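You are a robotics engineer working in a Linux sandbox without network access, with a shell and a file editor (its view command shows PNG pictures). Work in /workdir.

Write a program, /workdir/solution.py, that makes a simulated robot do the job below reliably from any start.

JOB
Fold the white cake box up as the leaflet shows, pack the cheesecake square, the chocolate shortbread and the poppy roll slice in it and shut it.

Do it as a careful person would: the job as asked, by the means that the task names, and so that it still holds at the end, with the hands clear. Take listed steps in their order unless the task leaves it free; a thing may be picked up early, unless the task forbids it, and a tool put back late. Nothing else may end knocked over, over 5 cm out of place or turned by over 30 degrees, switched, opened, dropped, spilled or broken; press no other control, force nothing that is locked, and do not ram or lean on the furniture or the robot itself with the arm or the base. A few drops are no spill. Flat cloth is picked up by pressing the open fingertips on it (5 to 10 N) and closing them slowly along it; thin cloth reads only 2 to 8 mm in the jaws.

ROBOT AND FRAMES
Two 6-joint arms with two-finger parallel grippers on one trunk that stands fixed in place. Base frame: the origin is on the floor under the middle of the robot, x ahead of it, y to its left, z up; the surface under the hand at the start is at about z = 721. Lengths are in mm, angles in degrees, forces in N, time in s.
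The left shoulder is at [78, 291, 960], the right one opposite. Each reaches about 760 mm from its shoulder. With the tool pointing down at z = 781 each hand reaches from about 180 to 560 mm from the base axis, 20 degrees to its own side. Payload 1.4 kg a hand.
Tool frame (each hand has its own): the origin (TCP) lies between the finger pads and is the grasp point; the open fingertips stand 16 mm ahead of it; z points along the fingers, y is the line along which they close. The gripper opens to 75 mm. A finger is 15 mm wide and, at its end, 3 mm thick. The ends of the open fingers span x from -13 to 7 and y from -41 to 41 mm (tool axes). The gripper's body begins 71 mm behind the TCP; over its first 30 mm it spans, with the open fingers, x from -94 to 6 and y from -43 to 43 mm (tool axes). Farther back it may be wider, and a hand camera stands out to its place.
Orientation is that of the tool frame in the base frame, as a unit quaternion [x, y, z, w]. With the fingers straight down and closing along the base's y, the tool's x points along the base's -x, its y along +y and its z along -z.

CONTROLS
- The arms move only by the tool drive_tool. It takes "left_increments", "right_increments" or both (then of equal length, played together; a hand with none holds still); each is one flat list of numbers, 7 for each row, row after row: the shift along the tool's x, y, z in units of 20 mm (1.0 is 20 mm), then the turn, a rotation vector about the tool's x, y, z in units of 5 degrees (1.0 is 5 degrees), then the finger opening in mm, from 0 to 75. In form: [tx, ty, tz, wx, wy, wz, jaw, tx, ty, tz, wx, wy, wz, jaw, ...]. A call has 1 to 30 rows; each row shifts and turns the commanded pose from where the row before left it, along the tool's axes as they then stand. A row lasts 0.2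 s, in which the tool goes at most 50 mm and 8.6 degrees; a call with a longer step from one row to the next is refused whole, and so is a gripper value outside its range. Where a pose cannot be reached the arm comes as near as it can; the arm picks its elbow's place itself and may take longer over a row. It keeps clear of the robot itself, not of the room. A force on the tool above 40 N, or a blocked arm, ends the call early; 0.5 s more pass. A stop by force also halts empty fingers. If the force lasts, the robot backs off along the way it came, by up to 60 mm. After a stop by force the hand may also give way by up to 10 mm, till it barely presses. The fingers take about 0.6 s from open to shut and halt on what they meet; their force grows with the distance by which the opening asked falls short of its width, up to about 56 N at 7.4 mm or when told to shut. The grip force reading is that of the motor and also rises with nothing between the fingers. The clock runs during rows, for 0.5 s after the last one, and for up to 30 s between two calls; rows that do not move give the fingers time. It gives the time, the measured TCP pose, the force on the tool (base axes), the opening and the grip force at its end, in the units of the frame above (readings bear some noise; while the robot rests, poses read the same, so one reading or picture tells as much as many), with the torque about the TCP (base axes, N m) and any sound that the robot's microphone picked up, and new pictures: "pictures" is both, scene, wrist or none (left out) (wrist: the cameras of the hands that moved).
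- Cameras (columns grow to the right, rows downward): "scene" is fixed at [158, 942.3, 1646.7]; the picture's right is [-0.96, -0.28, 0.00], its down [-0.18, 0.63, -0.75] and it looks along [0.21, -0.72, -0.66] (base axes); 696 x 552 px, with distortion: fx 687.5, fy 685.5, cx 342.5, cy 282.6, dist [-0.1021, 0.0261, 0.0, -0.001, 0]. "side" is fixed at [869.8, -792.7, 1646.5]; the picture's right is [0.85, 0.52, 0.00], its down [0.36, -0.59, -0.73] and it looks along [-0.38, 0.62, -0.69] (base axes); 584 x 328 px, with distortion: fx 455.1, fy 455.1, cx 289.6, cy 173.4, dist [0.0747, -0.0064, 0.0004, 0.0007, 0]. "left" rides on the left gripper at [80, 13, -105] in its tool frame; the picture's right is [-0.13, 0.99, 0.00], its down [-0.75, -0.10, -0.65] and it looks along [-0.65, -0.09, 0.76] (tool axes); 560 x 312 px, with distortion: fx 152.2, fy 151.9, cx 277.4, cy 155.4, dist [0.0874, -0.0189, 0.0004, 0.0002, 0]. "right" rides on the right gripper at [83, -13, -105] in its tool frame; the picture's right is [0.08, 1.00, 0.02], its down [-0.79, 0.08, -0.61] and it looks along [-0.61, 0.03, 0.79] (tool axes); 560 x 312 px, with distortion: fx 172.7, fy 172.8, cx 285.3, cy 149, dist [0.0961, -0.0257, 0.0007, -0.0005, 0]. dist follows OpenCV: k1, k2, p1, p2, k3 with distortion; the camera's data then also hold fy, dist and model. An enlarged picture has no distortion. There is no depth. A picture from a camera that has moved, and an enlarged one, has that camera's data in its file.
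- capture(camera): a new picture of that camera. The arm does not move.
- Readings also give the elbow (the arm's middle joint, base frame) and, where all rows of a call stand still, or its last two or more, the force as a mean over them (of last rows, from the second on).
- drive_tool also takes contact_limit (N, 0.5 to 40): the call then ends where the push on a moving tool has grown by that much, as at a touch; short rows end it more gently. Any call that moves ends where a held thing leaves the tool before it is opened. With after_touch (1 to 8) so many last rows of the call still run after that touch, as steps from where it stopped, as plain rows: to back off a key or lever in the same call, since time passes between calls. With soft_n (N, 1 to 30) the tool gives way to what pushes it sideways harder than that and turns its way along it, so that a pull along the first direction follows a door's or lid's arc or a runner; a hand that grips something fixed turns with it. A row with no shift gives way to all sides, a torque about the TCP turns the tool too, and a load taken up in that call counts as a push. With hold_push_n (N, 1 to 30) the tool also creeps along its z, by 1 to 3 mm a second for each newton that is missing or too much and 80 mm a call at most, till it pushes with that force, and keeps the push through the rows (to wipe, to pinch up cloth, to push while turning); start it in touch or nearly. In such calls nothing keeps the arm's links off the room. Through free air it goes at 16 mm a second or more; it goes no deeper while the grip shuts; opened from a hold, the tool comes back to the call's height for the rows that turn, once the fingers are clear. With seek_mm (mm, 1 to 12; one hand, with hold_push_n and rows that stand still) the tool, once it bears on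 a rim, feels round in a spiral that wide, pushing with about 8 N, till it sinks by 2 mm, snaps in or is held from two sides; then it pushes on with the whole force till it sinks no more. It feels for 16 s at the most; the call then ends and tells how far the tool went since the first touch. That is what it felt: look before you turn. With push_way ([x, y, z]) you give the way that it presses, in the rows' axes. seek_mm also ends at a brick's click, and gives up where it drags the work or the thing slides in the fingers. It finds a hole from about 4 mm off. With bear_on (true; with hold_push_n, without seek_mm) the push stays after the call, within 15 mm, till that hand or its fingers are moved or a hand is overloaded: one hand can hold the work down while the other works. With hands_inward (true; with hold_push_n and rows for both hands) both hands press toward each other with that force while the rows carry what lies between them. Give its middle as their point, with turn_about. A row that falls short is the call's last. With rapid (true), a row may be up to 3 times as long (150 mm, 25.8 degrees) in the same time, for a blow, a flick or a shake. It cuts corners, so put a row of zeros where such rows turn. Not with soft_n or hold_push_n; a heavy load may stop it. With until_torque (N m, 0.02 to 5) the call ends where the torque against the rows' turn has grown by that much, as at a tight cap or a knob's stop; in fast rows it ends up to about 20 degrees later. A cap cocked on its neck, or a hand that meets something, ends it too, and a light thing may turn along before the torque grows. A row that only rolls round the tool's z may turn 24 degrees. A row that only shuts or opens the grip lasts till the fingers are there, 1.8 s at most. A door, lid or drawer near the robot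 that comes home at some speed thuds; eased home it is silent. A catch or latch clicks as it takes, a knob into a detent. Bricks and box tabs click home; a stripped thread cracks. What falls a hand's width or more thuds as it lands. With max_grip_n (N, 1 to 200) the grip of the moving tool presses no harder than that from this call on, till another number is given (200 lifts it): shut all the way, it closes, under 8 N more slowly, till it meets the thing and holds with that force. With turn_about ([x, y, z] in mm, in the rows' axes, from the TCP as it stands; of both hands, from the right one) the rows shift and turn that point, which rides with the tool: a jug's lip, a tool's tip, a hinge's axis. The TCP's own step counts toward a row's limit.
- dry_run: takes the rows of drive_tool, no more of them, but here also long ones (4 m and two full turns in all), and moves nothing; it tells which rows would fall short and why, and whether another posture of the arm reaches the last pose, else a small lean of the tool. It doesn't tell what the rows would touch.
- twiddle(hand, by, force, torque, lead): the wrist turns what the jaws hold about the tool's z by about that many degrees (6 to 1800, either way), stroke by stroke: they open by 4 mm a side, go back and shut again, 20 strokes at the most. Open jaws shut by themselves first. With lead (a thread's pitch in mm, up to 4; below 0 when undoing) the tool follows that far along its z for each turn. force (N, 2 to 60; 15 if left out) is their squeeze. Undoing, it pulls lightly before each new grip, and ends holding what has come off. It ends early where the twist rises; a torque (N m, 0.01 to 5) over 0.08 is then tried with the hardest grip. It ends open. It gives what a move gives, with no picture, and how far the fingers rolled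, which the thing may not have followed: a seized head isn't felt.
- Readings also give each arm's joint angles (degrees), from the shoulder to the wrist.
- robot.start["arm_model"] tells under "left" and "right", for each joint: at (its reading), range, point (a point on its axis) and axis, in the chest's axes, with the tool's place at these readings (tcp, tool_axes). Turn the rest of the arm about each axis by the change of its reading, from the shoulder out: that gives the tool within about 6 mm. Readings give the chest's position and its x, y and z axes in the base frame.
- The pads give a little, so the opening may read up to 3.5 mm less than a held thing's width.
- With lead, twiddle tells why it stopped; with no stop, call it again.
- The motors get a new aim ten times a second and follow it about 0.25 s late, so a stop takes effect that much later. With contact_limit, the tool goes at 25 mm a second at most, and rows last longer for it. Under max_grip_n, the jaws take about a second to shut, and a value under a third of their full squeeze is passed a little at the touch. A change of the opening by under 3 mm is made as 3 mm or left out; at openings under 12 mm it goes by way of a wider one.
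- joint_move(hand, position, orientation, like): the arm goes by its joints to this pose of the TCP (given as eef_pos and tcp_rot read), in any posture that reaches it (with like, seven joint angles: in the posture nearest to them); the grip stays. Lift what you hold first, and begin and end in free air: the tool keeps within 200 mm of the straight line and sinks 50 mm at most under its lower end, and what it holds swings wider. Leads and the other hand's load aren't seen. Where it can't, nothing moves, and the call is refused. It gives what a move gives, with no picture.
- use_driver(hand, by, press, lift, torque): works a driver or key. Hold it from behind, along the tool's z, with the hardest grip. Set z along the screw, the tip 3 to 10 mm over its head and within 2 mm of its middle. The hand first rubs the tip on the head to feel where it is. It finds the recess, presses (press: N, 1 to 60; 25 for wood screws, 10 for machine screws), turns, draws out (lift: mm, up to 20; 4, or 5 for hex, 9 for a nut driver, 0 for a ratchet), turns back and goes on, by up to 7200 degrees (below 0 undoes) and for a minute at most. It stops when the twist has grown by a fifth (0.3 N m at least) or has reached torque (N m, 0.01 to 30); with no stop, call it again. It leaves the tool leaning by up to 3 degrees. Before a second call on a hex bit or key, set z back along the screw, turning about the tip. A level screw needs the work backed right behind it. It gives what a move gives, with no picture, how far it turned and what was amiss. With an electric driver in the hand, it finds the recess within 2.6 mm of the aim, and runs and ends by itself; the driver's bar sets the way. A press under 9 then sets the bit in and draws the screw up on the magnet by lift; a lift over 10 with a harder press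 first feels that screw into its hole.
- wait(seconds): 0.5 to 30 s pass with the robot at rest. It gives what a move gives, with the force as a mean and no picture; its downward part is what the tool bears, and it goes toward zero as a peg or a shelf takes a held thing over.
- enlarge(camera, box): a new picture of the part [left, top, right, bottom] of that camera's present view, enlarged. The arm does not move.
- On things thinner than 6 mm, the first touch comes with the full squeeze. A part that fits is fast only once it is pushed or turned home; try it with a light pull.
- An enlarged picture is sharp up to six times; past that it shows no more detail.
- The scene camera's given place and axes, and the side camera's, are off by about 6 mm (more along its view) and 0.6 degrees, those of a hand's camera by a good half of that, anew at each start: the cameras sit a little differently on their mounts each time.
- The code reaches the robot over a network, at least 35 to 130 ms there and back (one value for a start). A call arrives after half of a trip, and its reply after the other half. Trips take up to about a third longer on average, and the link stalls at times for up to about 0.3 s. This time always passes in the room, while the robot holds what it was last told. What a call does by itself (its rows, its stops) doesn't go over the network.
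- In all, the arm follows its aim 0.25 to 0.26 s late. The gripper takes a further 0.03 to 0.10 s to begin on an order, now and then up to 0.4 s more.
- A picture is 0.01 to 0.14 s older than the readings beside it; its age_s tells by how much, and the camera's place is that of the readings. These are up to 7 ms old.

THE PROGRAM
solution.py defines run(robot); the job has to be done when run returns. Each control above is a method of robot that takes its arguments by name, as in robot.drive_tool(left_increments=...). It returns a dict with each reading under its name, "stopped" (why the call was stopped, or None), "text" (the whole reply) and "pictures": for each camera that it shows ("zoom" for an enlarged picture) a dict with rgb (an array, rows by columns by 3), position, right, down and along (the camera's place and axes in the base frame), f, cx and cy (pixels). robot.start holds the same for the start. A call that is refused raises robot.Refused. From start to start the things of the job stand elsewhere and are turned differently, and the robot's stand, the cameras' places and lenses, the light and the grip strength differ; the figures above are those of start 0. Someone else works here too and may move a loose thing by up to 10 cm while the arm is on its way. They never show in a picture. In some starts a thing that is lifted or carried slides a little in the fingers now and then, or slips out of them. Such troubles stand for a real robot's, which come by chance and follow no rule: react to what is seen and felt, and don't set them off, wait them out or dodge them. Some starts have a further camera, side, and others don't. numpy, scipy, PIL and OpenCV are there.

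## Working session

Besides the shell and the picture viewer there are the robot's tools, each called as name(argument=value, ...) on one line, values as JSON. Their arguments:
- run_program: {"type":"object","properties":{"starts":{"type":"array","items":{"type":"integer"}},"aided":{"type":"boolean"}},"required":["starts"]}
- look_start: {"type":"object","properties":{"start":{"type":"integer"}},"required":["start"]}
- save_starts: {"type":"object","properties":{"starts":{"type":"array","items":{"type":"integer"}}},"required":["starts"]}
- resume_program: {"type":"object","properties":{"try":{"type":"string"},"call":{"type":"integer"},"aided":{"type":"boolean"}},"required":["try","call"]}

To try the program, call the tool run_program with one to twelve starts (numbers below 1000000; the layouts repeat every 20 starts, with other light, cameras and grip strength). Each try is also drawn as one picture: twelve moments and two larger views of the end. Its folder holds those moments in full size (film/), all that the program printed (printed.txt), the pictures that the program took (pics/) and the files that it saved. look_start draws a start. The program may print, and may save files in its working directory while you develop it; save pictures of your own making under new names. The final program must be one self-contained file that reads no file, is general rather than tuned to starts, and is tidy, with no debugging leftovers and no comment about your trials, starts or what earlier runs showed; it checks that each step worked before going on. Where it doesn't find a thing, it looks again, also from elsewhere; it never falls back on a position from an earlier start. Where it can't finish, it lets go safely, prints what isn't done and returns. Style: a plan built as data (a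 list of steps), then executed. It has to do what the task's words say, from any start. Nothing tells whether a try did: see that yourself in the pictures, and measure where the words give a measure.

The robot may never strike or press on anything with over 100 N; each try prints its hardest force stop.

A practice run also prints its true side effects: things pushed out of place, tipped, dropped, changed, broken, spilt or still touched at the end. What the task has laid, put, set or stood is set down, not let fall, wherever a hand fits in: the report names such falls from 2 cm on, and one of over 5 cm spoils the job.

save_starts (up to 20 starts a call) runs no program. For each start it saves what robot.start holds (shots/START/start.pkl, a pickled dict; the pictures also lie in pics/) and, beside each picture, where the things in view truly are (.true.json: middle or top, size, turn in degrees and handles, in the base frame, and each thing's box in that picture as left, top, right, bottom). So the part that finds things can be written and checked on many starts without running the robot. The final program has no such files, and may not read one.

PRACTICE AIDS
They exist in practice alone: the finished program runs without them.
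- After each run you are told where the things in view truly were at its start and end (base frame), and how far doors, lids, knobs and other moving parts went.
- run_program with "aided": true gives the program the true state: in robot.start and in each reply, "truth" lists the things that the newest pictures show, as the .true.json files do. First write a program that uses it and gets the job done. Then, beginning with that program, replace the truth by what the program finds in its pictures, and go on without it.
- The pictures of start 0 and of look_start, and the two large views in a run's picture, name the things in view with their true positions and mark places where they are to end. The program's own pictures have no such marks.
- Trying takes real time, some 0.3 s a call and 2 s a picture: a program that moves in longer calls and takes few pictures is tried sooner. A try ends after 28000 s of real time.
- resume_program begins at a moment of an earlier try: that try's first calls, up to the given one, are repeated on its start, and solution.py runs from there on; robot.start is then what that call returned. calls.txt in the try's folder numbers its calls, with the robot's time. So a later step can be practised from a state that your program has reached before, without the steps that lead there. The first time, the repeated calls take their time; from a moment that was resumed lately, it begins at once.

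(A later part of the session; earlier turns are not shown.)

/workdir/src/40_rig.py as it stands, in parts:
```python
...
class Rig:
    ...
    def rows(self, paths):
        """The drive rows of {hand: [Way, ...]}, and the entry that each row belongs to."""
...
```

View /workdir/runs/074_start207/film.png

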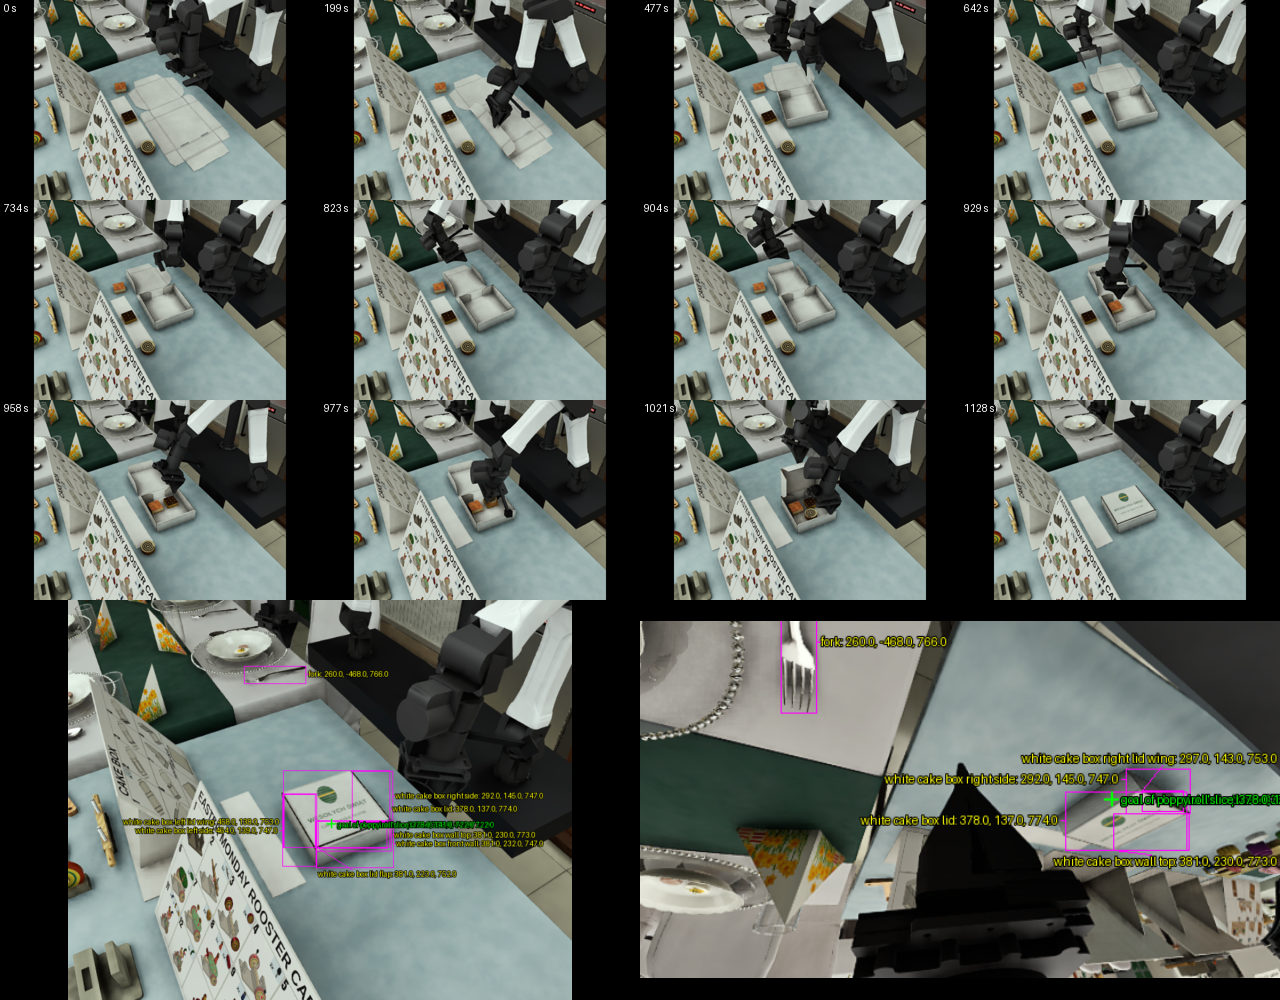

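run_program(starts=[212,213,214,215,216,217,218,219], aided=false)

```text
start 212: the program ran to its end; ended at 1068 s after 704 calls; force stops 0; side effects: none; picture: runs/075_start212/film.png
truly, at the start (base frame, mm): white cake box middle [369.0, 17.0, 722.0], turned 175.0 degrees; cheesecake square middle [599.0, 23.0, 734.0], turned -178.0 degrees; white cake box inside top [369.0, 16.0, 723.0], turned 175.0 degrees; chocolate shortbread middle [590.0, 114.0, 732.0], turned -84.0 degrees; poppy roll slice middle [575.0, -102.0, 732.0], turned -52.0 degrees; white cake box inner wall middle [384.0, 188.0, 722.0], turned to -0.0 degrees (shut 90.0, open 0.0); white cake box wall top middle [381.0, 161.0, 722.0], turned to -0.0 degrees (shut 90.0, open 0.0); white cake box front wall middle [379.0, 132.0, 722.0], turned to -0.0 degrees (shut 90.0, open 0.0); white cake box left front ear middle [490.0, 124.0, 722.0], turned to -0.0 degrees (shut 90.0, open 0.0); white cake box right front ear middle [268.0, 142.0, 722.0], turned to -0.0 degrees (shut 90.0, open 0.0); white cake box back wall middle [359.0, -98.0, 722.0], turned to -0.0 degrees (shut 90.0, open 0.0); white cake box right back ear middle [248.0, -88.0, 722.0], turned to 0.0 degrees (shut 90.0, open 0.0); white cake box lid middle [350.0, -210.0, 722.0], turned to 0.0 degrees (shut 90.0, open 0.0); white cake box right lid wing middle [247.0, -205.0, 722.0], turned to 0.0 degrees (shut 90.0, open 0.0); white cake box left side middle [481.0, 7.0, 722.0], turned to -0.0 degrees (shut 90.0, open 0.0); white cake box right side middle [257.0, 26.0, 722.0], turned to 0.0 degrees (shut 90.0, open 0.0)
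truly, at the end (base frame, mm): white cake box middle [370.0, 147.0, 722.0], turned -179.0 degrees; cheesecake square middle [403.0, 113.0, 734.0], turned -179.0 degrees; white cake box inside top [370.0, 146.0, 723.0], turned -179.0 degrees; chocolate shortbread middle [336.0, 112.0, 732.0], turned -89.0 degrees; poppy roll slice middle [367.0, 179.0, 732.0], turned 2.0 degrees; white cake box wall top middle [369.0, 235.0, 774.0], turned to 89.2 degrees (shut 90.0, open 0.0); white cake box right front ear middle [313.0, 234.0, 747.0], turned to 89.6 degrees (shut 90.0, open 0.0); white cake box lid flap middle [369.0, 229.0, 758.0], turned to 89.3 degrees (shut 90.0, open 0.0); white cake box front wall middle [369.0, 237.0, 748.0], turned to 89.5 degrees (shut 90.0, open 0.0); white cake box inner wall middle [369.0, 232.0, 748.0], turned to 90.0 degrees (shut 90.0, open 0.0); white cake box right lid wing middle [290.0, 145.0, 756.0], turned to 96.6 degrees (shut 90.0, open 0.0); white cake box right side middle [285.0, 146.0, 748.0], turned to 90.9 degrees (shut 90.0, open 0.0); white cake box left front ear middle [426.0, 236.0, 747.0], turned to 89.6 degrees (shut 90.0, open 0.0); white cake box lid middle [370.0, 142.0, 777.0], turned to 90.2 degrees (shut 90.0, open 0.0); fork middle [376.0, -560.0, 766.0], turned 7.0 degrees; white cake box left lid wing middle [450.0, 147.0, 757.0], turned to 98.0 degrees (shut 90.0, open 0.0)
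truly, parts that move: white cake box inner wall turns from 90 (shut) to 0 (open) degrees: -0 at the start, -0 to 108.4 on the way, 90 at the end; white cake box wall top turns from 90 (shut) to 0 (open) degrees: -0 at the start, -0 to 101.6 on the way, 89.2 at the end; white cake box front wall turns from 90 (shut) to 0 (open) degrees: -0 at the start, -0 to 90.5 on the way, 89.5 at the end; white cake box left front ear turns from 90 (shut) to 0 (open) degrees: -0 at the start, -12.6 to 159.1 on the way, 89.6 at the end; white cake box right front ear turns from 90 (shut) to 0 (open) degrees: -0 at the start, -14.6 to 159.6 on the way, 89.6 at the end; white cake box back wall turns from 90 (shut) to 0 (open) degrees: -0 at the start, -18.8 to 90.5 on the way, 87.6 at the end; white cake box right back ear turns from 90 (shut) to 0 (open) degrees: 0 at the start, -14.9 to 158.1 on the way, 89.5 at the end; white cake box lid turns from 90 (shut) to 0 (open) degrees: 0 at the start, -3 to 90.2 on the way, 90.2 at the end
The box is folded, packed and shut.

start 213: the program ran to its end; ended at 1308 s after 823 calls; force stops 0; side effects: none; picture: runs/075_start213/film.png
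truly, at the start (base frame, mm): white cake box middle [345.0, 120.0, 721.0], turned 155.0 degrees; cheesecake square middle [375.0, -227.0, 733.0], turned -51.0 degrees; white cake box inside top [344.0, 119.0, 722.0], turned 155.0 degrees; chocolate shortbread middle [541.0, -11.0, 733.0], turned -112.0 degrees; poppy roll slice middle [590.0, 154.0, 731.0], turned -14.0 degrees; white cake box left lid wing middle [340.0, -134.0, 721.0], turned to 0.0 degrees (shut 90.0, open 0.0); white cake box left back ear middle [397.0, -32.0, 721.0], turned to 0.0 degrees (shut 90.0, open 0.0); white cake box lid middle [248.0, -87.0, 721.0], turned to 0.0 degrees (shut 90.0, open 0.0); white cake box lid flap middle [203.0, -184.0, 721.0], turned to 0.0 degrees (shut 90.0, open 0.0); white cake box back wall middle [296.0, 15.0, 721.0], turned to -0.0 degrees (shut 90.0, open 0.0); white cake box right side middle [244.0, 167.0, 721.0], turned to 0.0 degrees (shut 90.0, open 0.0); leaflet middle [636.0, -242.0, 853.0], turned -104.0 degrees; white cake box right front ear middle [293.0, 273.0, 721.0], turned to -0.0 degrees (shut 90.0, open 0.0); white cake box front wall middle [394.0, 224.0, 721.0], turned to -0.0 degrees (shut 90.0, open 0.0); white cake box right lid wing middle [153.0, -46.0, 721.0], turned to 0.0 degrees (shut 90.0, open 0.0); white cake box right back ear middle [195.0, 63.0, 721.0], turned to 0.0 degrees (shut 90.0, open 0.0)
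truly, at the end (base frame, mm): white cake box middle [372.0, 134.0, 721.0], turned 180.0 degrees; cheesecake square middle [427.0, 191.0, 747.0], turned 42.0 degrees; white cake box inside top [372.0, 133.0, 722.0], turned 180.0 degrees; chocolate shortbread middle [328.0, 192.0, 747.0], turned -80.0 degrees; poppy roll slice middle [375.0, 167.0, 733.0], turned 81.0 degrees; white cake box lid flap middle [372.0, 182.0, 883.0], turned to 68.7 degrees (shut 90.0, open 0.0); white cake box right front ear middle [316.0, 222.0, 747.0], turned to 89.6 degrees (shut 90.0, open 0.0); white cake box wall top middle [373.0, 222.0, 774.0], turned to 89.3 degrees (shut 90.0, open 0.0); white cake box front wall middle [373.0, 224.0, 748.0], turned to 89.5 degrees (shut 90.0, open 0.0); white cake box inner wall middle [373.0, 219.0, 748.0], turned to 89.9 degrees (shut 90.0, open 0.0); white cake box right lid wing middle [292.0, 117.0, 820.0], turned to 98.7 degrees (shut 90.0, open 0.0); fork middle [115.0, -506.0, 767.0], turned -14.0 degrees; white cake box left front ear middle [429.0, 221.0, 747.0], turned to 89.6 degrees (shut 90.0, open 0.0); white cake box right side middle [286.0, 135.0, 748.0], turned to 89.9 degrees (shut 90.0, open 0.0); white cake box lid middle [372.0, 100.0, 833.0], turned to 54.1 degrees (shut 90.0, open 0.0); white cake box left lid wing middle [454.0, 116.0, 820.0], turned to 91.1 degrees (shut 90.0, open 0.0)
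truly, parts that move: white cake box left lid wing turns from 90 (shut) to 0 (open) degrees: 0 at the start, 0 to 167.3 on the way, 91.1 at the end; white cake box left back ear turns from 90 (shut) to 0 (open) degrees: 0 at the start, -27.4 to 159.6 on the way, 89.5 at the end; white cake box lid turns from 90 (shut) to 0 (open) degrees: 0 at the start, -3 to 81.4 on the way, 54.1 at the end; white cake box lid flap turns from 90 (shut) to 0 (open) degrees: 0 at the start, 0 to 121.5 on the way, 68.7 at the end; white cake box back wall turns from 90 (shut) to 0 (open) degrees: -0 at the start, -1.7 to 90.5 on the way, 82.1 at the end; white cake box right side turns from 90 (shut) to 0 (open) degrees: 0 at the start, 0 to 148.7 on the way, 89.9 at the end; white cake box right front ear turns from 90 (shut) to 0 (open) degrees: -0 at the start, -17.8 to 159.4 on the way, 89.6 at the end; white cake box front wall turns from 90 (shut) to 0 (open) degrees: -0 at the start, -0 to 90.3 on the way, 89.5 at the end
The box is folded, packed and shut.

start 214: the program ran to its end; ended at 1158 s after 771 calls; force stops 1, the hardest at 47 N; side effects: none; picture: runs/075_start214/film.png
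truly, at the start (base frame, mm): white cake box middle [285.0, 33.0, 718.0], turned 175.0 degrees; cheesecake square middle [354.0, -326.0, 729.0], turned 157.0 degrees; white cake box inside top [285.0, 32.0, 719.0], turned 175.0 degrees; chocolate shortbread middle [449.0, -127.0, 729.0], turned 170.0 degrees; poppy roll slice middle [483.0, 89.0, 727.0], turned -56.0 degrees; white cake box left lid wing middle [366.0, -207.0, 718.0], turned to 0.0 degrees (shut 90.0, open 0.0); white cake box lid middle [263.0, -194.0, 718.0], turned to 0.0 degrees (shut 90.0, open 0.0); white cake box left back ear middle [385.0, -92.0, 718.0], turned to 0.0 degrees (shut 90.0, open 0.0); white cake box back wall middle [274.0, -82.0, 718.0], turned to -0.0 degrees (shut 90.0, open 0.0); white cake box lid flap middle [253.0, -301.0, 718.0], turned to 0.0 degrees (shut 90.0, open 0.0); white cake box front wall middle [296.0, 148.0, 718.0], turned to -0.0 degrees (shut 90.0, open 0.0); white cake box right lid wing middle [160.0, -188.0, 718.0], turned to 0.0 degrees (shut 90.0, open 0.0); white cake box wall top middle [299.0, 176.0, 718.0], turned to -0.0 degrees (shut 90.0, open 0.0); white cake box right side middle [173.0, 44.0, 718.0], turned to 0.0 degrees (shut 90.0, open 0.0); white cake box right front ear middle [185.0, 160.0, 718.0], turned to -0.0 degrees (shut 90.0, open 0.0); white cake box left side middle [397.0, 22.0, 718.0], turned to 0.0 degrees (shut 90.0, open 0.0)
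truly, at the end (base frame, mm): white cake box middle [350.0, 139.0, 718.0], turned -179.0 degrees; cheesecake square middle [389.0, 102.0, 731.0], turned 92.0 degrees; white cake box inside top [350.0, 137.0, 719.0], turned -179.0 degrees; chocolate shortbread middle [324.0, 102.0, 729.0], turned -178.0 degrees; poppy roll slice middle [348.0, 164.0, 729.0], turned -138.0 degrees; white cake box wall top middle [348.0, 226.0, 771.0], turned to 88.3 degrees (shut 90.0, open 0.0); white cake box lid flap middle [348.0, 220.0, 751.0], turned to 88.2 degrees (shut 90.0, open 0.0); white cake box front wall middle [348.0, 228.0, 745.0], turned to 89.5 degrees (shut 90.0, open 0.0); white cake box inner wall middle [348.0, 223.0, 745.0], turned to 90.9 degrees (shut 90.0, open 0.0); white cake box left front ear middle [405.0, 227.0, 744.0], turned to 89.6 degrees (shut 90.0, open 0.0); white cake box right lid wing middle [270.0, 135.0, 751.0], turned to 95.4 degrees (shut 90.0, open 0.0); white cake box right side middle [264.0, 136.0, 745.0], turned to 90.2 degrees (shut 90.0, open 0.0); white cake box lid middle [350.0, 133.0, 772.0], turned to 91.6 degrees (shut 90.0, open 0.0); white cake box left lid wing middle [430.0, 139.0, 751.0], turned to 97.2 degrees (shut 90.0, open 0.0); white cake box left side middle [436.0, 141.0, 745.0], turned to 90.8 degrees (shut 90.0, open 0.0); white cake box back wall middle [352.0, 48.0, 745.0], turned to 87.7 degrees (shut 90.0, open 0.0)
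truly, parts that move: white cake box left lid wing turns from 90 (shut) to 0 (open) degrees: 0 at the start, 0 to 165.6 on the way, 97.2 at the end; white cake box lid turns from 90 (shut) to 0 (open) degrees: 0 at the start, -1.8 to 91.6 on the way, 91.6 at the end; white cake box left back ear turns from 90 (shut) to 0 (open) degrees: 0 at the start, -26.4 to 160.3 on the way, 89.5 at the end; white cake box back wall turns from 90 (shut) to 0 (open) degrees: -0 at the start, -7.9 to 90.5 on the way, 87.7 at the end; white cake box lid flap turns from 90 (shut) to 0 (open) degrees: 0 at the start, 0 to 121.7 on the way, 88.2 at the end; white cake box front wall turns from 90 (shut) to 0 (open) degrees: -0 at the start, -0 to 90.5 on the way, 89.5 at the end; white cake box right lid wing turns from 90 (shut) to 0 (open) degrees: 0 at the start, 0 to 163.5 on the way, 95.4 at the end; white cake box wall top turns from 90 (shut) to 0 (open) degrees: -0 at the start, -0 to 102.4 on the way, 88.3 at the end
Trouble on trying to prise the near side off the table: stopped in row 2 (left hand): the force on the tool passed its limit at 47 N (the readings are from after the stop); the commanded pose is now the measured one
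The box is folded, packed and shut.

start 215: the program ran to its end; ended at 1033 s after 661 calls; force stops 0; side effects: none; picture: runs/075_start215/film.png
truly, at the start (base frame, mm): white cake box middle [363.0, 201.0, 714.0], turned -180.0 degrees; cheesecake square middle [538.0, -24.0, 725.0], turned 103.0 degrees; white cake box inside top [364.0, 199.0, 715.0], turned -180.0 degrees; chocolate shortbread middle [562.0, 144.0, 725.0], turned 160.0 degrees; poppy roll slice middle [539.0, 266.0, 725.0], turned 116.0 degrees; fork middle [426.0, -494.0, 759.0], turned 15.0 degrees; white cake box front wall middle [363.0, 316.0, 714.0], turned to -0.0 degrees (shut 90.0, open 0.0); white cake box wall top middle [363.0, 345.0, 714.0], turned to -0.0 degrees (shut 90.0, open 0.0); white cake box inner wall middle [363.0, 373.0, 714.0], turned to -0.0 degrees (shut 90.0, open 0.0); white cake box right front ear middle [251.0, 316.0, 714.0], turned to -0.0 degrees (shut 90.0, open 0.0); white cake box left front ear middle [475.0, 318.0, 714.0], turned to -0.0 degrees (shut 90.0, open 0.0); white cake box right side middle [251.0, 200.0, 714.0], turned to 0.0 degrees (shut 90.0, open 0.0); white cake box left side middle [476.0, 201.0, 714.0], turned to 0.0 degrees (shut 90.0, open 0.0); boiled egg half middle [514.0, -655.0, 770.0], turned -163.0 degrees; soup plate middle [518.0, -673.0, 777.0], turned -94.0 degrees; glass charger plate middle [520.0, -675.0, 764.0], turned -35.0 degrees
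truly, at the end (base frame, mm): white cake box middle [360.0, 147.0, 714.0], turned -177.0 degrees; cheesecake square middle [399.0, 114.0, 727.0], turned 93.0 degrees; white cake box inside top [360.0, 145.0, 715.0], turned -177.0 degrees; chocolate shortbread middle [327.0, 109.0, 725.0], turned -176.0 degrees; poppy roll slice middle [357.0, 179.0, 725.0], turned 49.0 degrees; white cake box wall top middle [355.0, 234.0, 766.0], turned to 87.0 degrees (shut 90.0, open 0.0); white cake box right front ear middle [298.0, 230.0, 740.0], turned to 89.6 degrees (shut 90.0, open 0.0); white cake box front wall middle [355.0, 236.0, 740.0], turned to 89.5 degrees (shut 90.0, open 0.0); white cake box inner wall middle [355.0, 231.0, 741.0], turned to 92.2 degrees (shut 90.0, open 0.0); white cake box lid flap middle [355.0, 228.0, 743.0], turned to 87.2 degrees (shut 90.0, open 0.0); white cake box left front ear middle [411.0, 237.0, 740.0], turned to 89.6 degrees (shut 90.0, open 0.0); white cake box right lid wing middle [280.0, 140.0, 745.0], turned to 97.9 degrees (shut 90.0, open 0.0); white cake box right side middle [274.0, 141.0, 740.0], turned to 90.1 degrees (shut 90.0, open 0.0); white cake box lid middle [360.0, 141.0, 766.0], turned to 92.7 degrees (shut 90.0, open 0.0); fork middle [426.0, -494.0, 759.0], turned 15.0 degrees; white cake box left lid wing middle [439.0, 149.0, 745.0], turned to 98.3 degrees (shut 90.0, open 0.0)
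truly, parts that move: white cake box front wall turns from 90 (shut) to 0 (open) degrees: -0 at the start, -0.2 to 90.5 on the way, 89.5 at the end; white cake box wall top turns from 90 (shut) to 0 (open) degrees: -0 at the start, -0 to 102.4 on the way, 87 at the end; white cake box inner wall turns from 90 (shut) to 0 (open) degrees: -0 at the start, -0 to 107.2 on the way, 92.2 at the end; white cake box right front ear turns from 90 (shut) to 0 (open) degrees: -0 at the start, -27.1 to 159.2 on the way, 89.6 at the end; white cake box left front ear turns from 90 (shut) to 0 (open) degrees: -0 at the start, -18.3 to 160.2 on the way, 89.6 at the end; white cake box right side turns from 90 (shut) to 0 (open) degrees: 0 at the start, 0 to 152.3 on the way, 90.1 at the end; white cake box left side turns from 90 (shut) to 0 (open) degrees: 0 at the start, 0 to 148.9 on the way, 89.7 at the end; white cake box lid flap turns from 90 (shut) to 0 (open) degrees: 0 at the start, 0 to 121.2 on the way, 87.2 at the end
The box is folded, packed and shut.

start 216: the program ran to its end; ended at 260 s after 148 calls; force stops 0; side effects: none; picture: runs/075_start216/film.png
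truly, at the start (base frame, mm): white cake box middle [301.0, -9.0, 721.0], turned 166.0 degrees; cheesecake square middle [494.0, 203.0, 732.0], turned -166.0 degrees; white cake box inside top [301.0, -10.0, 722.0], turned 166.0 degrees; chocolate shortbread middle [518.0, 101.0, 731.0], turned -164.0 degrees; poppy roll slice middle [534.0, -28.0, 732.0], turned -141.0 degrees; white cake box back wall middle [273.0, -121.0, 721.0], turned to -0.0 degrees (shut 90.0, open 0.0); white cake box inner wall middle [343.0, 157.0, 721.0], turned to -0.0 degrees (shut 90.0, open 0.0); white cake box wall top middle [336.0, 130.0, 721.0], turned to -0.0 degrees (shut 90.0, open 0.0); white cake box right back ear middle [165.0, -93.0, 721.0], turned to 0.0 degrees (shut 90.0, open 0.0); white cake box front wall middle [329.0, 103.0, 721.0], turned to -0.0 degrees (shut 90.0, open 0.0); white cake box right front ear middle [221.0, 131.0, 721.0], turned to -0.0 degrees (shut 90.0, open 0.0); white cake box right side middle [192.0, 18.0, 721.0], turned to 0.0 degrees (shut 90.0, open 0.0); white cake box left back ear middle [381.0, -148.0, 721.0], turned to 0.0 degrees (shut 90.0, open 0.0); white cake box lid middle [245.0, -230.0, 721.0], turned to 0.0 degrees (shut 90.0, open 0.0); white cake box left side middle [410.0, -37.0, 721.0], turned to -0.0 degrees (shut 90.0, open 0.0); white cake box right lid wing middle [144.0, -208.0, 721.0], turned to 0.0 degrees (shut 90.0, open 0.0)
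truly, at the end (base frame, mm): white cake box middle [301.0, -9.0, 721.0], turned 166.0 degrees; cheesecake square middle [494.0, 203.0, 732.0], turned -166.0 degrees; white cake box inside top [301.0, -10.0, 722.0], turned 166.0 degrees; chocolate shortbread middle [518.0, 101.0, 731.0], turned -164.0 degrees; poppy roll slice middle [534.0, -28.0, 732.0], turned -141.0 degrees; white cake box lid flap middle [219.0, -335.0, 721.0], turned to 0.0 degrees (shut 90.0, open 0.0); white cake box lid middle [245.0, -230.0, 721.0], turned to 0.0 degrees (shut 90.0, open 0.0); white cake box left lid wing middle [344.0, -259.0, 721.0], turned to 0.0 degrees (shut 90.0, open 0.0); white cake box right lid wing middle [144.0, -208.0, 721.0], turned to 0.0 degrees (shut 90.0, open 0.0); fork middle [270.0, -555.0, 766.0], turned 4.0 degrees; white cake box inner wall middle [343.0, 157.0, 721.0], turned to -0.0 degrees (shut 90.0, open 0.0); white cake box right front ear middle [221.0, 131.0, 721.0], turned to -0.0 degrees (shut 90.0, open 0.0); white cake box back wall middle [273.0, -121.0, 721.0], turned to -0.0 degrees (shut 90.0, open 0.0); white cake box wall top middle [336.0, 130.0, 721.0], turned to -0.0 degrees (shut 90.0, open 0.0); white cake box left back ear middle [381.0, -148.0, 721.0], turned to 0.0 degrees (shut 90.0, open 0.0); white cake box front wall middle [329.0, 103.0, 721.0], turned to -0.0 degrees (shut 90.0, open 0.0)
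truly, parts that move: white cake box back wall turns from 90 (shut) to 0 (open) degrees: -0 at the start, -0 to -0 on the way, -0 at the end; white cake box inner wall turns from 90 (shut) to 0 (open) degrees: -0 at the start, -0 to -0 on the way, -0 at the end; white cake box wall top turns from 90 (shut) to 0 (open) degrees: -0 at the start, -0 to -0 on the way, -0 at the end; white cake box right back ear turns from 90 (shut) to 0 (open) degrees: 0 at the start, 0 to 0 on the way, 0 at the end; white cake box front wall turns from 90 (shut) to 0 (open) degrees: -0 at the start, -0 to -0 on the way, -0 at the end; white cake box right front ear turns from 90 (shut) to 0 (open) degrees: -0 at the start, -0 to -0 on the way, -0 at the end; white cake box right side turns from 90 (shut) to 0 (open) degrees: 0 at the start, 0 to 0 on the way, 0 at the end; white cake box left back ear turns from 90 (shut) to 0 (open) degrees: 0 at the start, 0 to 0 on the way, 0 at the end
Trouble on trying to find the blank: the flat blank is not seen lying still
Trouble on trying to find the blank: the flat blank is not seen lying still
Trouble on trying to find the blank: the flat blank is not seen lying still
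Trouble on trying to find the blank: the flat blank is not seen lying still
Stopped, since 4 tries to find the blank have failed. Not done: find the blank; prise the far side off the table; stand the far side up; crease the far side square; prise the near side off the table; stand the near side up; crease the near side square; turn the far front ear in; turn the near front ear in; roll the front wall over the ears; turn the far back ear in; turn the near back ear in; raise the back wall and the lid; prise the far wing off the table; stand the far wing up; crease the far wing square; prise the near wing off the table; stand the near wing up; crease the near wing square; prise the flap off the table; stand the flap up; pack the cheesecake square; pack the chocolate shortbread; pack the poppy roll slice; shut the lid

start 217: the program ran to its end; ended at 1187 s after 746 calls; force stops 0; side effects: none; picture: runs/075_start217/film.png
truly, at the start (base frame, mm): white cake box middle [394.0, 118.0, 723.0], turned -176.0 degrees; cheesecake square middle [617.0, 192.0, 736.0], turned 112.0 degrees; white cake box inside top [394.0, 117.0, 724.0], turned -176.0 degrees; chocolate shortbread middle [591.0, 285.0, 733.0], turned 96.0 degrees; poppy roll slice middle [621.0, -96.0, 733.0], turned 0.0 degrees; white cake box right back ear middle [290.0, -4.0, 723.0], turned to 0.0 degrees (shut 90.0, open 0.0); white cake box front wall middle [386.0, 234.0, 723.0], turned to -0.0 degrees (shut 90.0, open 0.0); white cake box wall top middle [384.0, 262.0, 723.0], turned to -0.0 degrees (shut 90.0, open 0.0); white cake box inner wall middle [382.0, 290.0, 723.0], turned to -0.0 degrees (shut 90.0, open 0.0); white cake box right front ear middle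 [274.0, 227.0, 723.0], turned to -0.0 degrees (shut 90.0, open 0.0); white cake box right lid wing middle [307.0, -120.0, 723.0], turned to 0.0 degrees (shut 90.0, open 0.0); white cake box right side middle [282.0, 111.0, 723.0], turned to 0.0 degrees (shut 90.0, open 0.0); white cake box back wall middle [402.0, 3.0, 723.0], turned to -0.0 degrees (shut 90.0, open 0.0); white cake box left front ear middle [497.0, 242.0, 723.0], turned to -0.0 degrees (shut 90.0, open 0.0); white cake box lid middle [409.0, -109.0, 723.0], turned to 0.0 degrees (shut 90.0, open 0.0); white cake box left side middle [505.0, 126.0, 723.0], turned to 0.0 degrees (shut 90.0, open 0.0)
truly, at the end (base frame, mm): white cake box middle [357.0, 125.0, 723.0], turned -175.0 degrees; cheesecake square middle [397.0, 90.0, 736.0], turned 94.0 degrees; white cake box inside top [357.0, 124.0, 724.0], turned -175.0 degrees; chocolate shortbread middle [329.0, 82.0, 735.0], turned 94.0 degrees; poppy roll slice middle [352.0, 157.0, 735.0], turned 60.0 degrees; white cake box wall top middle [349.0, 212.0, 775.0], turned to 87.7 degrees (shut 90.0, open 0.0); white cake box right front ear middle [293.0, 207.0, 749.0], turned to 89.6 degrees (shut 90.0, open 0.0); white cake box front wall middle [349.0, 214.0, 749.0], turned to 89.5 degrees (shut 90.0, open 0.0); white cake box inner wall middle [350.0, 209.0, 750.0], turned to 91.5 degrees (shut 90.0, open 0.0); white cake box lid flap middle [350.0, 206.0, 752.0], turned to 87.2 degrees (shut 90.0, open 0.0); white cake box left front ear middle [406.0, 217.0, 749.0], turned to 89.6 degrees (shut 90.0, open 0.0); fork middle [379.0, -491.0, 769.0], turned 6.0 degrees; white cake box right lid wing middle [278.0, 116.0, 754.0], turned to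 98.3 degrees (shut 90.0, open 0.0); white cake box lid middle [358.0, 119.0, 775.0], turned to 92.7 degrees (shut 90.0, open 0.0); white cake box right side middle [272.0, 117.0, 749.0], turned to 90.8 degrees (shut 90.0, open 0.0); white cake box left lid wing middle [437.0, 130.0, 754.0], turned to 97.8 degrees (shut 90.0, open 0.0)
truly, parts that move: white cake box right back ear turns from 90 (shut) to 0 (open) degrees: 0 at the start, -21.9 to 158.3 on the way, 89.5 at the end; white cake box front wall turns from 90 (shut) to 0 (open) degrees: -0 at the start, -0 to 90.4 on the way, 89.5 at the end; white cake box wall top turns from 90 (shut) to 0 (open) degrees: -0 at the start, -0 to 101.5 on the way, 87.7 at the end; white cake box inner wall turns from 90 (shut) to 0 (open) degrees: -0 at the start, -0 to 106.8 on the way, 91.5 at the end; white cake box right front ear turns from 90 (shut) to 0 (open) degrees: -0 at the start, -21.4 to 159 on the way, 89.6 at the end; white cake box right lid wing turns from 90 (shut) to 0 (open) degrees: 0 at the start, 0 to 168 on the way, 98.3 at the end; white cake box right side turns from 90 (shut) to 0 (open) degrees: 0 at the start, 0 to 150 on the way, 90.8 at the end; white cake box back wall turns from 90 (shut) to 0 (open) degrees: -0 at the start, -4.4 to 90.5 on the way, 87.7 at the end
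The box is folded, packed and shut.

start 218: the program ran to its end; ended at 1111 s after 751 calls; force stops 1, the hardest at 40 N; side effects: none; picture: runs/075_start218/film.png
truly, at the start (base frame, mm): white cake box middle [264.0, 30.0, 728.0], turned -174.0 degrees; cheesecake square middle [507.0, 130.0, 741.0], turned -83.0 degrees; white cake box inside top [264.0, 29.0, 729.0], turned -174.0 degrees; chocolate shortbread middle [518.0, 38.0, 738.0], turned -92.0 degrees; poppy roll slice middle [504.0, -137.0, 738.0], turned -94.0 degrees; white cake box left front ear middle [362.0, 158.0, 728.0], turned to -0.0 degrees (shut 90.0, open 0.0); white cake box front wall middle [251.0, 145.0, 728.0], turned to -0.0 degrees (shut 90.0, open 0.0); white cake box wall top middle [248.0, 174.0, 728.0], turned to -0.0 degrees (shut 90.0, open 0.0); white cake box inner wall middle [245.0, 201.0, 728.0], turned to -0.0 degrees (shut 90.0, open 0.0); white cake box back wall middle [277.0, -85.0, 728.0], turned to -0.0 degrees (shut 90.0, open 0.0); white cake box left side middle [375.0, 43.0, 728.0], turned to 0.0 degrees (shut 90.0, open 0.0); white cake box lid middle [289.0, -196.0, 728.0], turned to 0.0 degrees (shut 90.0, open 0.0); white cake box left back ear middle [388.0, -72.0, 728.0], turned to 0.0 degrees (shut 90.0, open 0.0); white cake box left lid wing middle [392.0, -188.0, 728.0], turned to 0.0 degrees (shut 90.0, open 0.0); white cake box right back ear middle [166.0, -96.0, 728.0], turned to 0.0 degrees (shut 90.0, open 0.0); white cake box right lid wing middle [187.0, -211.0, 728.0], turned to 0.0 degrees (shut 90.0, open 0.0)
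truly, at the end (base frame, mm): white cake box middle [348.0, 148.0, 728.0], turned -177.0 degrees; cheesecake square middle [386.0, 116.0, 741.0], turned -89.0 degrees; white cake box inside top [348.0, 147.0, 729.0], turned -177.0 degrees; chocolate shortbread middle [317.0, 111.0, 738.0], turned -88.0 degrees; poppy roll slice middle [342.0, 186.0, 740.0], turned -30.0 degrees; white cake box wall top middle [344.0, 235.0, 780.0], turned to 88.3 degrees (shut 90.0, open 0.0); white cake box lid flap middle [344.0, 229.0, 760.0], turned to 88.3 degrees (shut 90.0, open 0.0); white cake box front wall middle [344.0, 238.0, 754.0], turned to 89.5 degrees (shut 90.0, open 0.0); white cake box inner wall middle [344.0, 233.0, 755.0], turned to 90.9 degrees (shut 90.0, open 0.0); white cake box left front ear middle [400.0, 238.0, 753.0], turned to 89.6 degrees (shut 90.0, open 0.0); fork middle [282.0, -539.0, 774.0], turned 7.0 degrees; white cake box right lid wing middle [269.0, 142.0, 761.0], turned to 98.2 degrees (shut 90.0, open 0.0); white cake box right side middle [262.0, 144.0, 754.0], turned to 89.9 degrees (shut 90.0, open 0.0); white cake box lid middle [349.0, 142.0, 781.0], turned to 91.5 degrees (shut 90.0, open 0.0); white cake box left lid wing middle [429.0, 151.0, 760.0], turned to 95.4 degrees (shut 90.0, open 0.0); white cake box left side middle [434.0, 152.0, 754.0], turned to 90.8 degrees (shut 90.0, open 0.0)
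truly, parts that move: white cake box left front ear turns from 90 (shut) to 0 (open) degrees: -0 at the start, -27.5 to 160.2 on the way, 89.6 at the end; white cake box front wall turns from 90 (shut) to 0 (open) degrees: -0 at the start, -0 to 90.4 on the way, 89.5 at the end; white cake box wall top turns from 90 (shut) to 0 (open) degrees: -0 at the start, -0 to 100.5 on the way, 88.3 at the end; white cake box inner wall turns from 90 (shut) to 0 (open) degrees: -0 at the start, -0 to 105 on the way, 90.9 at the end; white cake box back wall turns from 90 (shut) to 0 (open) degrees: -0 at the start, -6 to 90.5 on the way, 87.8 at the end; white cake box left side turns from 90 (shut) to 0 (open) degrees: 0 at the start, 0 to 152.5 on the way, 90.8 at the end; white cake box lid turns from 90 (shut) to 0 (open) degrees: 0 at the start, -3 to 91.5 on the way, 91.5 at the end; white cake box left back ear turns from 90 (shut) to 0 (open) degrees: 0 at the start, -27.6 to 160 on the way, 91.7 at the end
Trouble on trying to crease the far wing square: stopped in row 12 (right hand): the force on the tool passed its limit at 40 N (the readings are from after the stop); the commanded pose is now the measured one
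The box is folded, packed and shut.

start 219: the program ran to its end; ended at 1162 s after 752 calls; force stops 0; side effects: none; picture: runs/075_start219/film.png
truly, at the start (base frame, mm): white cake box middle [411.0, 53.0, 728.0], turned -178.0 degrees; cheesecake square middle [595.0, 160.0, 739.0], turned -83.0 degrees; white cake box inside top [411.0, 52.0, 729.0], turned -178.0 degrees; chocolate shortbread middle [609.0, -47.0, 739.0], turned -102.0 degrees; poppy roll slice middle [599.0, -126.0, 740.0], turned -172.0 degrees; white cake box front wall middle [407.0, 169.0, 728.0], turned to -0.0 degrees (shut 90.0, open 0.0); white cake box lid middle [417.0, -174.0, 728.0], turned to 0.0 degrees (shut 90.0, open 0.0); white cake box wall top middle [406.0, 197.0, 728.0], turned to -0.0 degrees (shut 90.0, open 0.0); white cake box right lid wing middle [314.0, -181.0, 728.0], turned to 0.0 degrees (shut 90.0, open 0.0); white cake box right front ear middle [295.0, 167.0, 728.0], turned to -0.0 degrees (shut 90.0, open 0.0); white cake box inner wall middle [406.0, 225.0, 728.0], turned to -0.0 degrees (shut 90.0, open 0.0); white cake box back wall middle [414.0, -62.0, 728.0], turned to -0.0 degrees (shut 90.0, open 0.0); white cake box right back ear middle [302.0, -65.0, 728.0], turned to 0.0 degrees (shut 90.0, open 0.0); white cake box right side middle [299.0, 50.0, 728.0], turned to 0.0 degrees (shut 90.0, open 0.0); white cake box lid flap middle [421.0, -282.0, 728.0], turned to 0.0 degrees (shut 90.0, open 0.0); white cake box left front ear middle [519.0, 173.0, 728.0], turned to -0.0 degrees (shut 90.0, open 0.0)
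truly, at the end (base frame, mm): white cake box middle [364.0, 144.0, 728.0], turned -179.0 degrees; cheesecake square middle [398.0, 109.0, 740.0], turned -89.0 degrees; chocolate shortbread middle [323.0, 106.0, 739.0], turned -89.0 degrees; poppy roll slice middle [362.0, 176.0, 740.0], turned -81.0 degrees; white cake box right front ear middle [306.0, 231.0, 753.0], turned to 89.6 degrees (shut 90.0, open 0.0); white cake box wall top middle [362.0, 232.0, 780.0], turned to 88.6 degrees (shut 90.0, open 0.0); white cake box lid flap middle [363.0, 225.0, 760.0], turned to 88.1 degrees (shut 90.0, open 0.0); white cake box front wall middle [362.0, 234.0, 754.0], turned to 89.5 degrees (shut 90.0, open 0.0); white cake box inner wall middle [363.0, 229.0, 755.0], turned to 90.6 degrees (shut 90.0, open 0.0); white cake box right lid wing middle [284.0, 141.0, 761.0], turned to 98.3 degrees (shut 90.0, open 0.0); white cake box right side middle [278.0, 143.0, 754.0], turned to 90.9 degrees (shut 90.0, open 0.0); white cake box left front ear middle [419.0, 232.0, 753.0], turned to 89.6 degrees (shut 90.0, open 0.0); white cake box lid middle [364.0, 138.0, 781.0], turned to 91.6 degrees (shut 90.0, open 0.0); fork middle [296.0, -575.0, 773.0], turned 0.0 degrees; white cake box left lid wing middle [443.0, 143.0, 761.0], turned to 98.3 degrees (shut 90.0, open 0.0); white cake box left side middle [449.0, 145.0, 754.0], turned to 90.8 degrees (shut 90.0, open 0.0)
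truly, parts that move: white cake box front wall turns from 90 (shut) to 0 (open) degrees: -0 at the start, -0 to 90.3 on the way, 89.5 at the end; white cake box lid turns from 90 (shut) to 0 (open) degrees: 0 at the start, -3 to 91.6 on the way, 91.6 at the end; white cake box wall top turns from 90 (shut) to 0 (open) degrees: -0 at the start, -0 to 100.8 on the way, 88.6 at the end; white cake box right lid wing turns from 90 (shut) to 0 (open) degrees: 0 at the start, 0 to 167.7 on the way, 98.3 at the end; white cake box right front ear turns from 90 (shut) to 0 (open) degrees: -0 at the start, -23 to 159.6 on the way, 89.6 at the end; white cake box inner wall turns from 90 (shut) to 0 (open) degrees: -0 at the start, -0 to 107.1 on the way, 90.6 at the end; white cake box back wall turns from 90 (shut) to 0 (open) degrees: -0 at the start, -5.7 to 90.5 on the way, 87.7 at the end; white cake box right back ear turns from 90 (shut) to 0 (open) degrees: 0 at the start, -23.5 to 158.4 on the way, 89.9 at the end
The box is folded, packed and shut.
```

```bash
cd /workdir; ls runs/075_start213/pics | grep scene.png | tail -22 | paste -s; tail -130 runs/075_start213/calls.txt | awk '{printf "%s:%s:%s ", $1,$2,substr($4,1,1)}'
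```

```text
693_scene.png	696_scene.png	699_scene.png	703_scene.png	713_scene.png	722_scene.png	725_scene.png	728_scene.png	732_scene.png	742_scene.png	750_scene.png	753_scene.png	758_scene.png	767_scene.png	772_scene.png	783_scene.png	789_scene.png	806_scene.png	811_scene.png	829_scene.png	834_scene.png	852_scene.png
694:1045.8:c 695:1046.1:c 696:1046.1:c 697:1046.2:c 698:1050.3:d 699:1050.4:c 700:1050.4:c 701:1050.5:c 702:1050.7:c 703:1051.8:d 704:1052.5:d 705:1053.8:d 706:1054.5:d 707:1056.7:d 708:1062.1:d 709:1062.1:c 710:1062.2:c 711:1062.2:c 712:1063.2:d 713:1064.0:d 714:1066.9:d 715:1068.9:d 716:1070.7:d 717:1070.7:c 718:1070.8:c 719:1070.8:c 720:1071.1:c 721:1071.1:c 722:1071.2:c 723:1081.2:d 724:1084.1:d 725:1084.1:c 726:1084.2:c 727:1084.3:c 728:1085.8:d 729:1087.5:d 730:1093.9:d 731:1094.6:d 732:1096.6:d 733:1097.8:d 734:1097.8:c 735:1097.9:c 736:1098.0:c 737:1102.8:d 738:1108.2:d 739:1108.2:c 740:1108.3:c 741:1108.3:c 742:1109.9:d 743:1111.9:d 744:1113.3:d 745:1115.2:d 746:1117.2:d 747:1119.2:d 748:1123.3:d 749:1128.9:w 750:1129.0:c 751:1129.0:c 752:1129.1:c 753:1132.8:d 754:1134.3:d 755:1135.5:d 756:1135.5:c 757:1135.6:c 758:1135.7:c 759:1141.0:d 760:1145.4:d 761:1149.8:d 762:1154.4:d 763:1158.8:d 764:1160.0:d 765:1161.8:d 766:1163.8:d 767:1164.9:d 768:1166.8:d 769:1177.4:w 770:1178.1:d 771:1179.7:d 772:1181.1:d 773:1181.1:c 774:1181.2:c 775:1181.2:c 776:1186.5:d 777:1189.9:d 778:1190.0:c 779:1190.0:c 780:1190.1:c 781:1193.4:d 782:1199.8:d 783:1204.2:d 784:1208.8:d 785:1212.6:d 786:1216.9:d 787:1218.1:d 788:1219.8:d 789:1222.3:d 790:1223.5:d 791:1225.4:d 792:1235.9:w 793:1236.7:d 794:1238.4:d 795:1239.8:d 796:1239.8:c 797:1239.9:c 798:1239.9:c 799:1245.8:d 800:1248.6:d 801:1248.7:c 802:1248.7:c 803:1248.8:c 804:1252.6:d 805:1258.9:d 806:1263.3:d 807:1267.9:d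 808:1271.7:d 809:1276.1:d 810:1277.2:d 811:1279.5:d 812:1281.6:d 813:1282.8:d 814:1284.1:d 815:1294.7:w 816:1295.4:d 817:1297.5:d 818:1298.9:d 819:1298.9:c 820:1299.0:c 821:1299.1:c 822:1303.7:d 823:1307.5:d 
```

View /workdir/runs/075_start213/film.png

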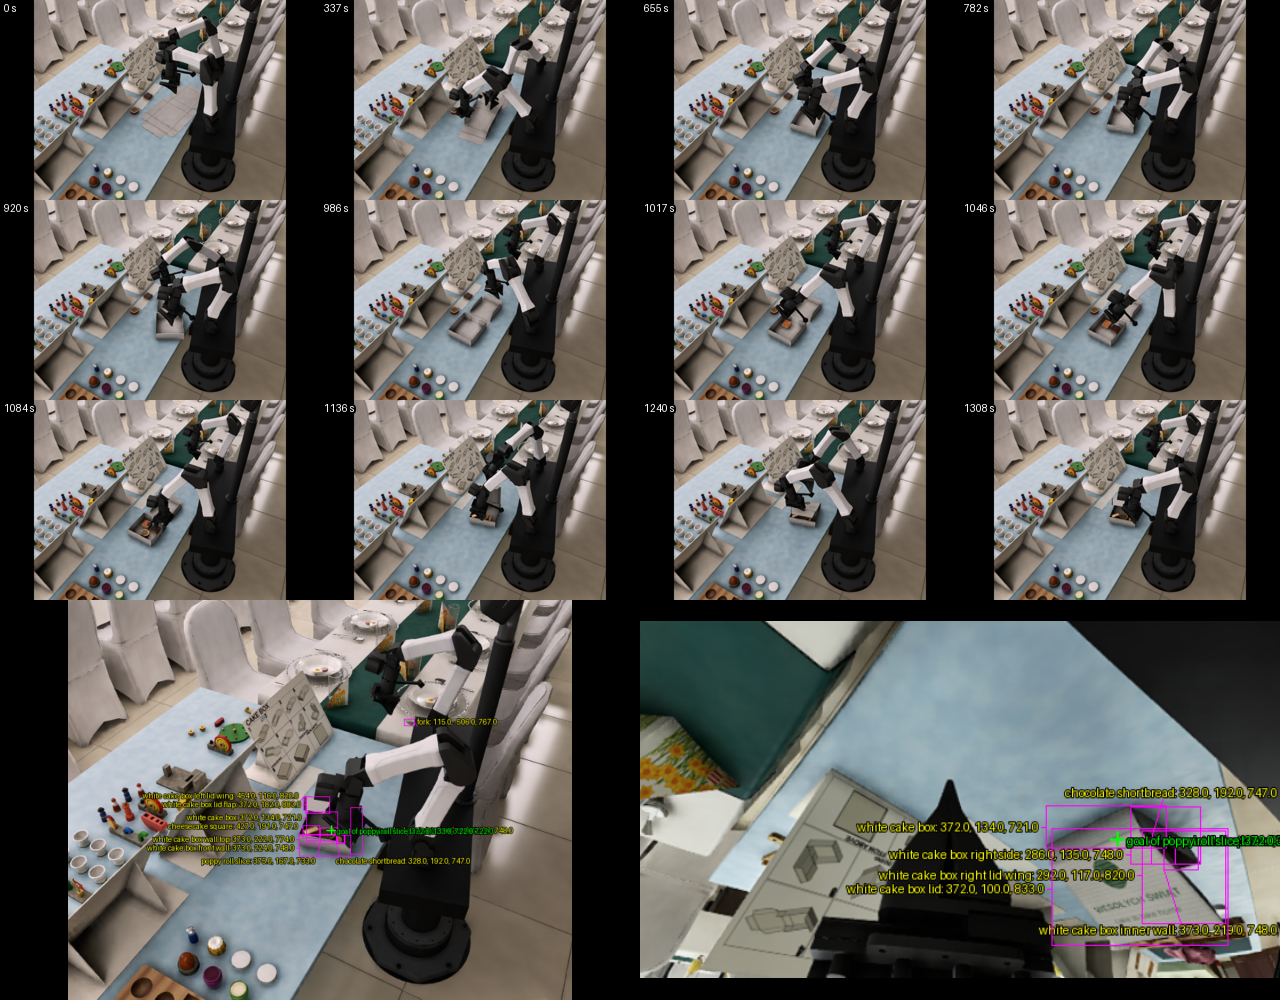

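```bash
cd /workdir && cat > fp.py <<'E'
import sys,cv2,numpy as np,glob
run=sys.argv[1]; rows=[]; cx,cy=map(int,sys.argv[2].split(','))
for n in map(int,sys.argv[3:]):
    T=[]
    for k,c in zip((n-2,n-1,n),('left','right','scene')):
        I=cv2.imread(f'runs/{run}/pics/{k:03d}_{c}.png')
        if c=='scene': I=I[max(0,cy-70):cy+70,max(0,cx-100):cx+100]; I=cv2.resize(I,(320,224),interpolation=cv2.INTER_CUBIC)
        else: I=cv2.resize(I,(402,224))
        cv2.putText(I,f'{k}',(4,14),0,.5,(0,0,255),2); T.append(I)
    rows.append(np.hstack(T))
cv2.imwrite('pics/m.png',np.vstack(rows))
E
python3 fp.py 075_start213 370,320 753 758 767 772 783 789; sed -n '/def raise_back/,$p' src/60_fold.py
```

```text
    def raise_back(self):
        """Crease the back wall by standing it up with the lid; then lay the lid back to work on it."""
        rig = self.rig

        def ways(*detail):
            down = [self.leaning(*detail, FLAT.folded({"back wall": a}).at("lid", 0, -333, -4), np.clip(95 - a, 20, 45))
                    for a in (85, 70, 55, 40, 25)]
            onto = [self.leaning(*detail, [0, y, z], 20) for y, z in ((-375, 125), (-350, 200), (-240, 170), (-240, 2))]
            return *self.under_lid(333, *detail), down + onto

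        work, hold = self.prepare(lengthwise(ways, 0), self.tippers(12), shapes=self.box.legs(UPRIGHT)[0])
        (under, up, down), (_, _, level, _, lifted) = ways(*work.detail), hold.poses
        self.hoist(work.hand, hold, under, up)
        rig.follow(work.hand, *down, step=20)
        rig.move(hold.hand, lifted, step=10)
        rig.wait(CREASE_TIME)
        rig.move(hold.hand, level, step=10)
        self.let_go(work)
        self.release(hold)
        return {"back wall": 0, "lid": 0}

    def shut(self):
        """One hand brings the lid over; the other bends the flap in behind the front wall."""
        rig = self.rig

        def pushing(*detail):
            over = [self.leaning(*detail, shut_to(lid).at("lid", 0, -141.6 - s, -1), tilt,
                                 90 / s * vec(0, cosd(lid), -sind(lid)))
                    for lid, s, tilt in ((22, 130, 22), (34, 110, 27), (46, 90, 33), (56, 78, 39), (68, 70, 44))]
            brace = [self.leaning(*detail, [0, y, z], 44) for y, z in ((-35, 98), (-108, 70), (-105, 40), (-92, 40), (-140, 92))]
            return *self.under_lid(293, *detail), over, brace

        def blocking(*detail):
            return [[self.leaning(*detail, [0, y, z], -52) for y, z in ((145, 70), (110, 22), (94, 22))]]

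        def tucking(azimuth, pitch):
            def astride(lid, ahead, below, lift=0, force=0):
                back = shut_to(lid).at("lid", 0, -282, -1)
                span = shut_to(lid).at("lid", 0, -313.6) + [0, ahead, -below] - back
                width = np.linalg.norm(span)
                T = self.box.T @ placed(back + lift * Z, rot(X, heading(span[1:])) @ downward(azimuth, pitch),
                                        (HEEL * np.sign(pitch), cosd(azimuth) * width / 2, 16))
                return Way(T, width, wrench(T, (TIP, -force * self.box.T[:3, 1])))

            return ([astride(*knot) for knot in ((66, 42, 22, 50), (66, 42, 22), (69, 25, 22))],
                    [astride(*knot) for knot in ((69, -3, 22, 0, 1.5), (78, -4, 21, 0, 1.5), (82, 2, 5), (84, -10, 0), (90, -10, 0))])

        lying = self.box.folds["back wall"] + self.box.folds["lid"] < 18
        work, *holds, block, tuck = self.prepare(lengthwise(pushing, 0), *[self.tippers(19)] * int(lying),
                                                 lengthwise(blocking, 0), lengthwise(tucking, 60),
                                                 shapes=self.box.legs(UPRIGHT)[0])
        for hold in holds:
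            self.hoist(work.hand, hold, *self.under_lid(293, *work.detail))
            self.release(hold)
            self.eyes.look()
        rear, (under, up, over, (*brace, away)) = work.hand, pushing(*work.detail)
        fore, (against,), (straddle, inward) = block.hand, blocking(*block.detail), tucking(*tuck.detail)
        rig.follow(fore, *against, step=15)
        if not lying:
            rig.follow(rear, *under, *up, step=20)
        rig.follow(rear, *over)
        rig.move(fore, against[1].pose, against[0].pose, raised(against[0].pose, 90), straddle[0].pose)
        self.eyes.believe(self.box.folded({"lid": 67}))
        rig.follow(fore, *straddle)
        rig.follow(rear, *brace)
        for way in inward:
            rig.follow(fore, way, step=5)
        self.eyes.believe(self.box.folded(SHUT))
        rig.wait(2 * CREASE_TIME)
        self.let_go(tuck)
        rig.move(rear, away.pose)
        return SHUT

    def is_shut(self):
        """Whether the lid's front edge is down at the rim, where the bent flap can only hang inside."""
        _, ahead, height = apply(inv(self.box.T), self.box.at("flap", 0, -313.6))
        return ahead > 60 and height < WALL + 9 and self.box.folds["flap"] > 50
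```

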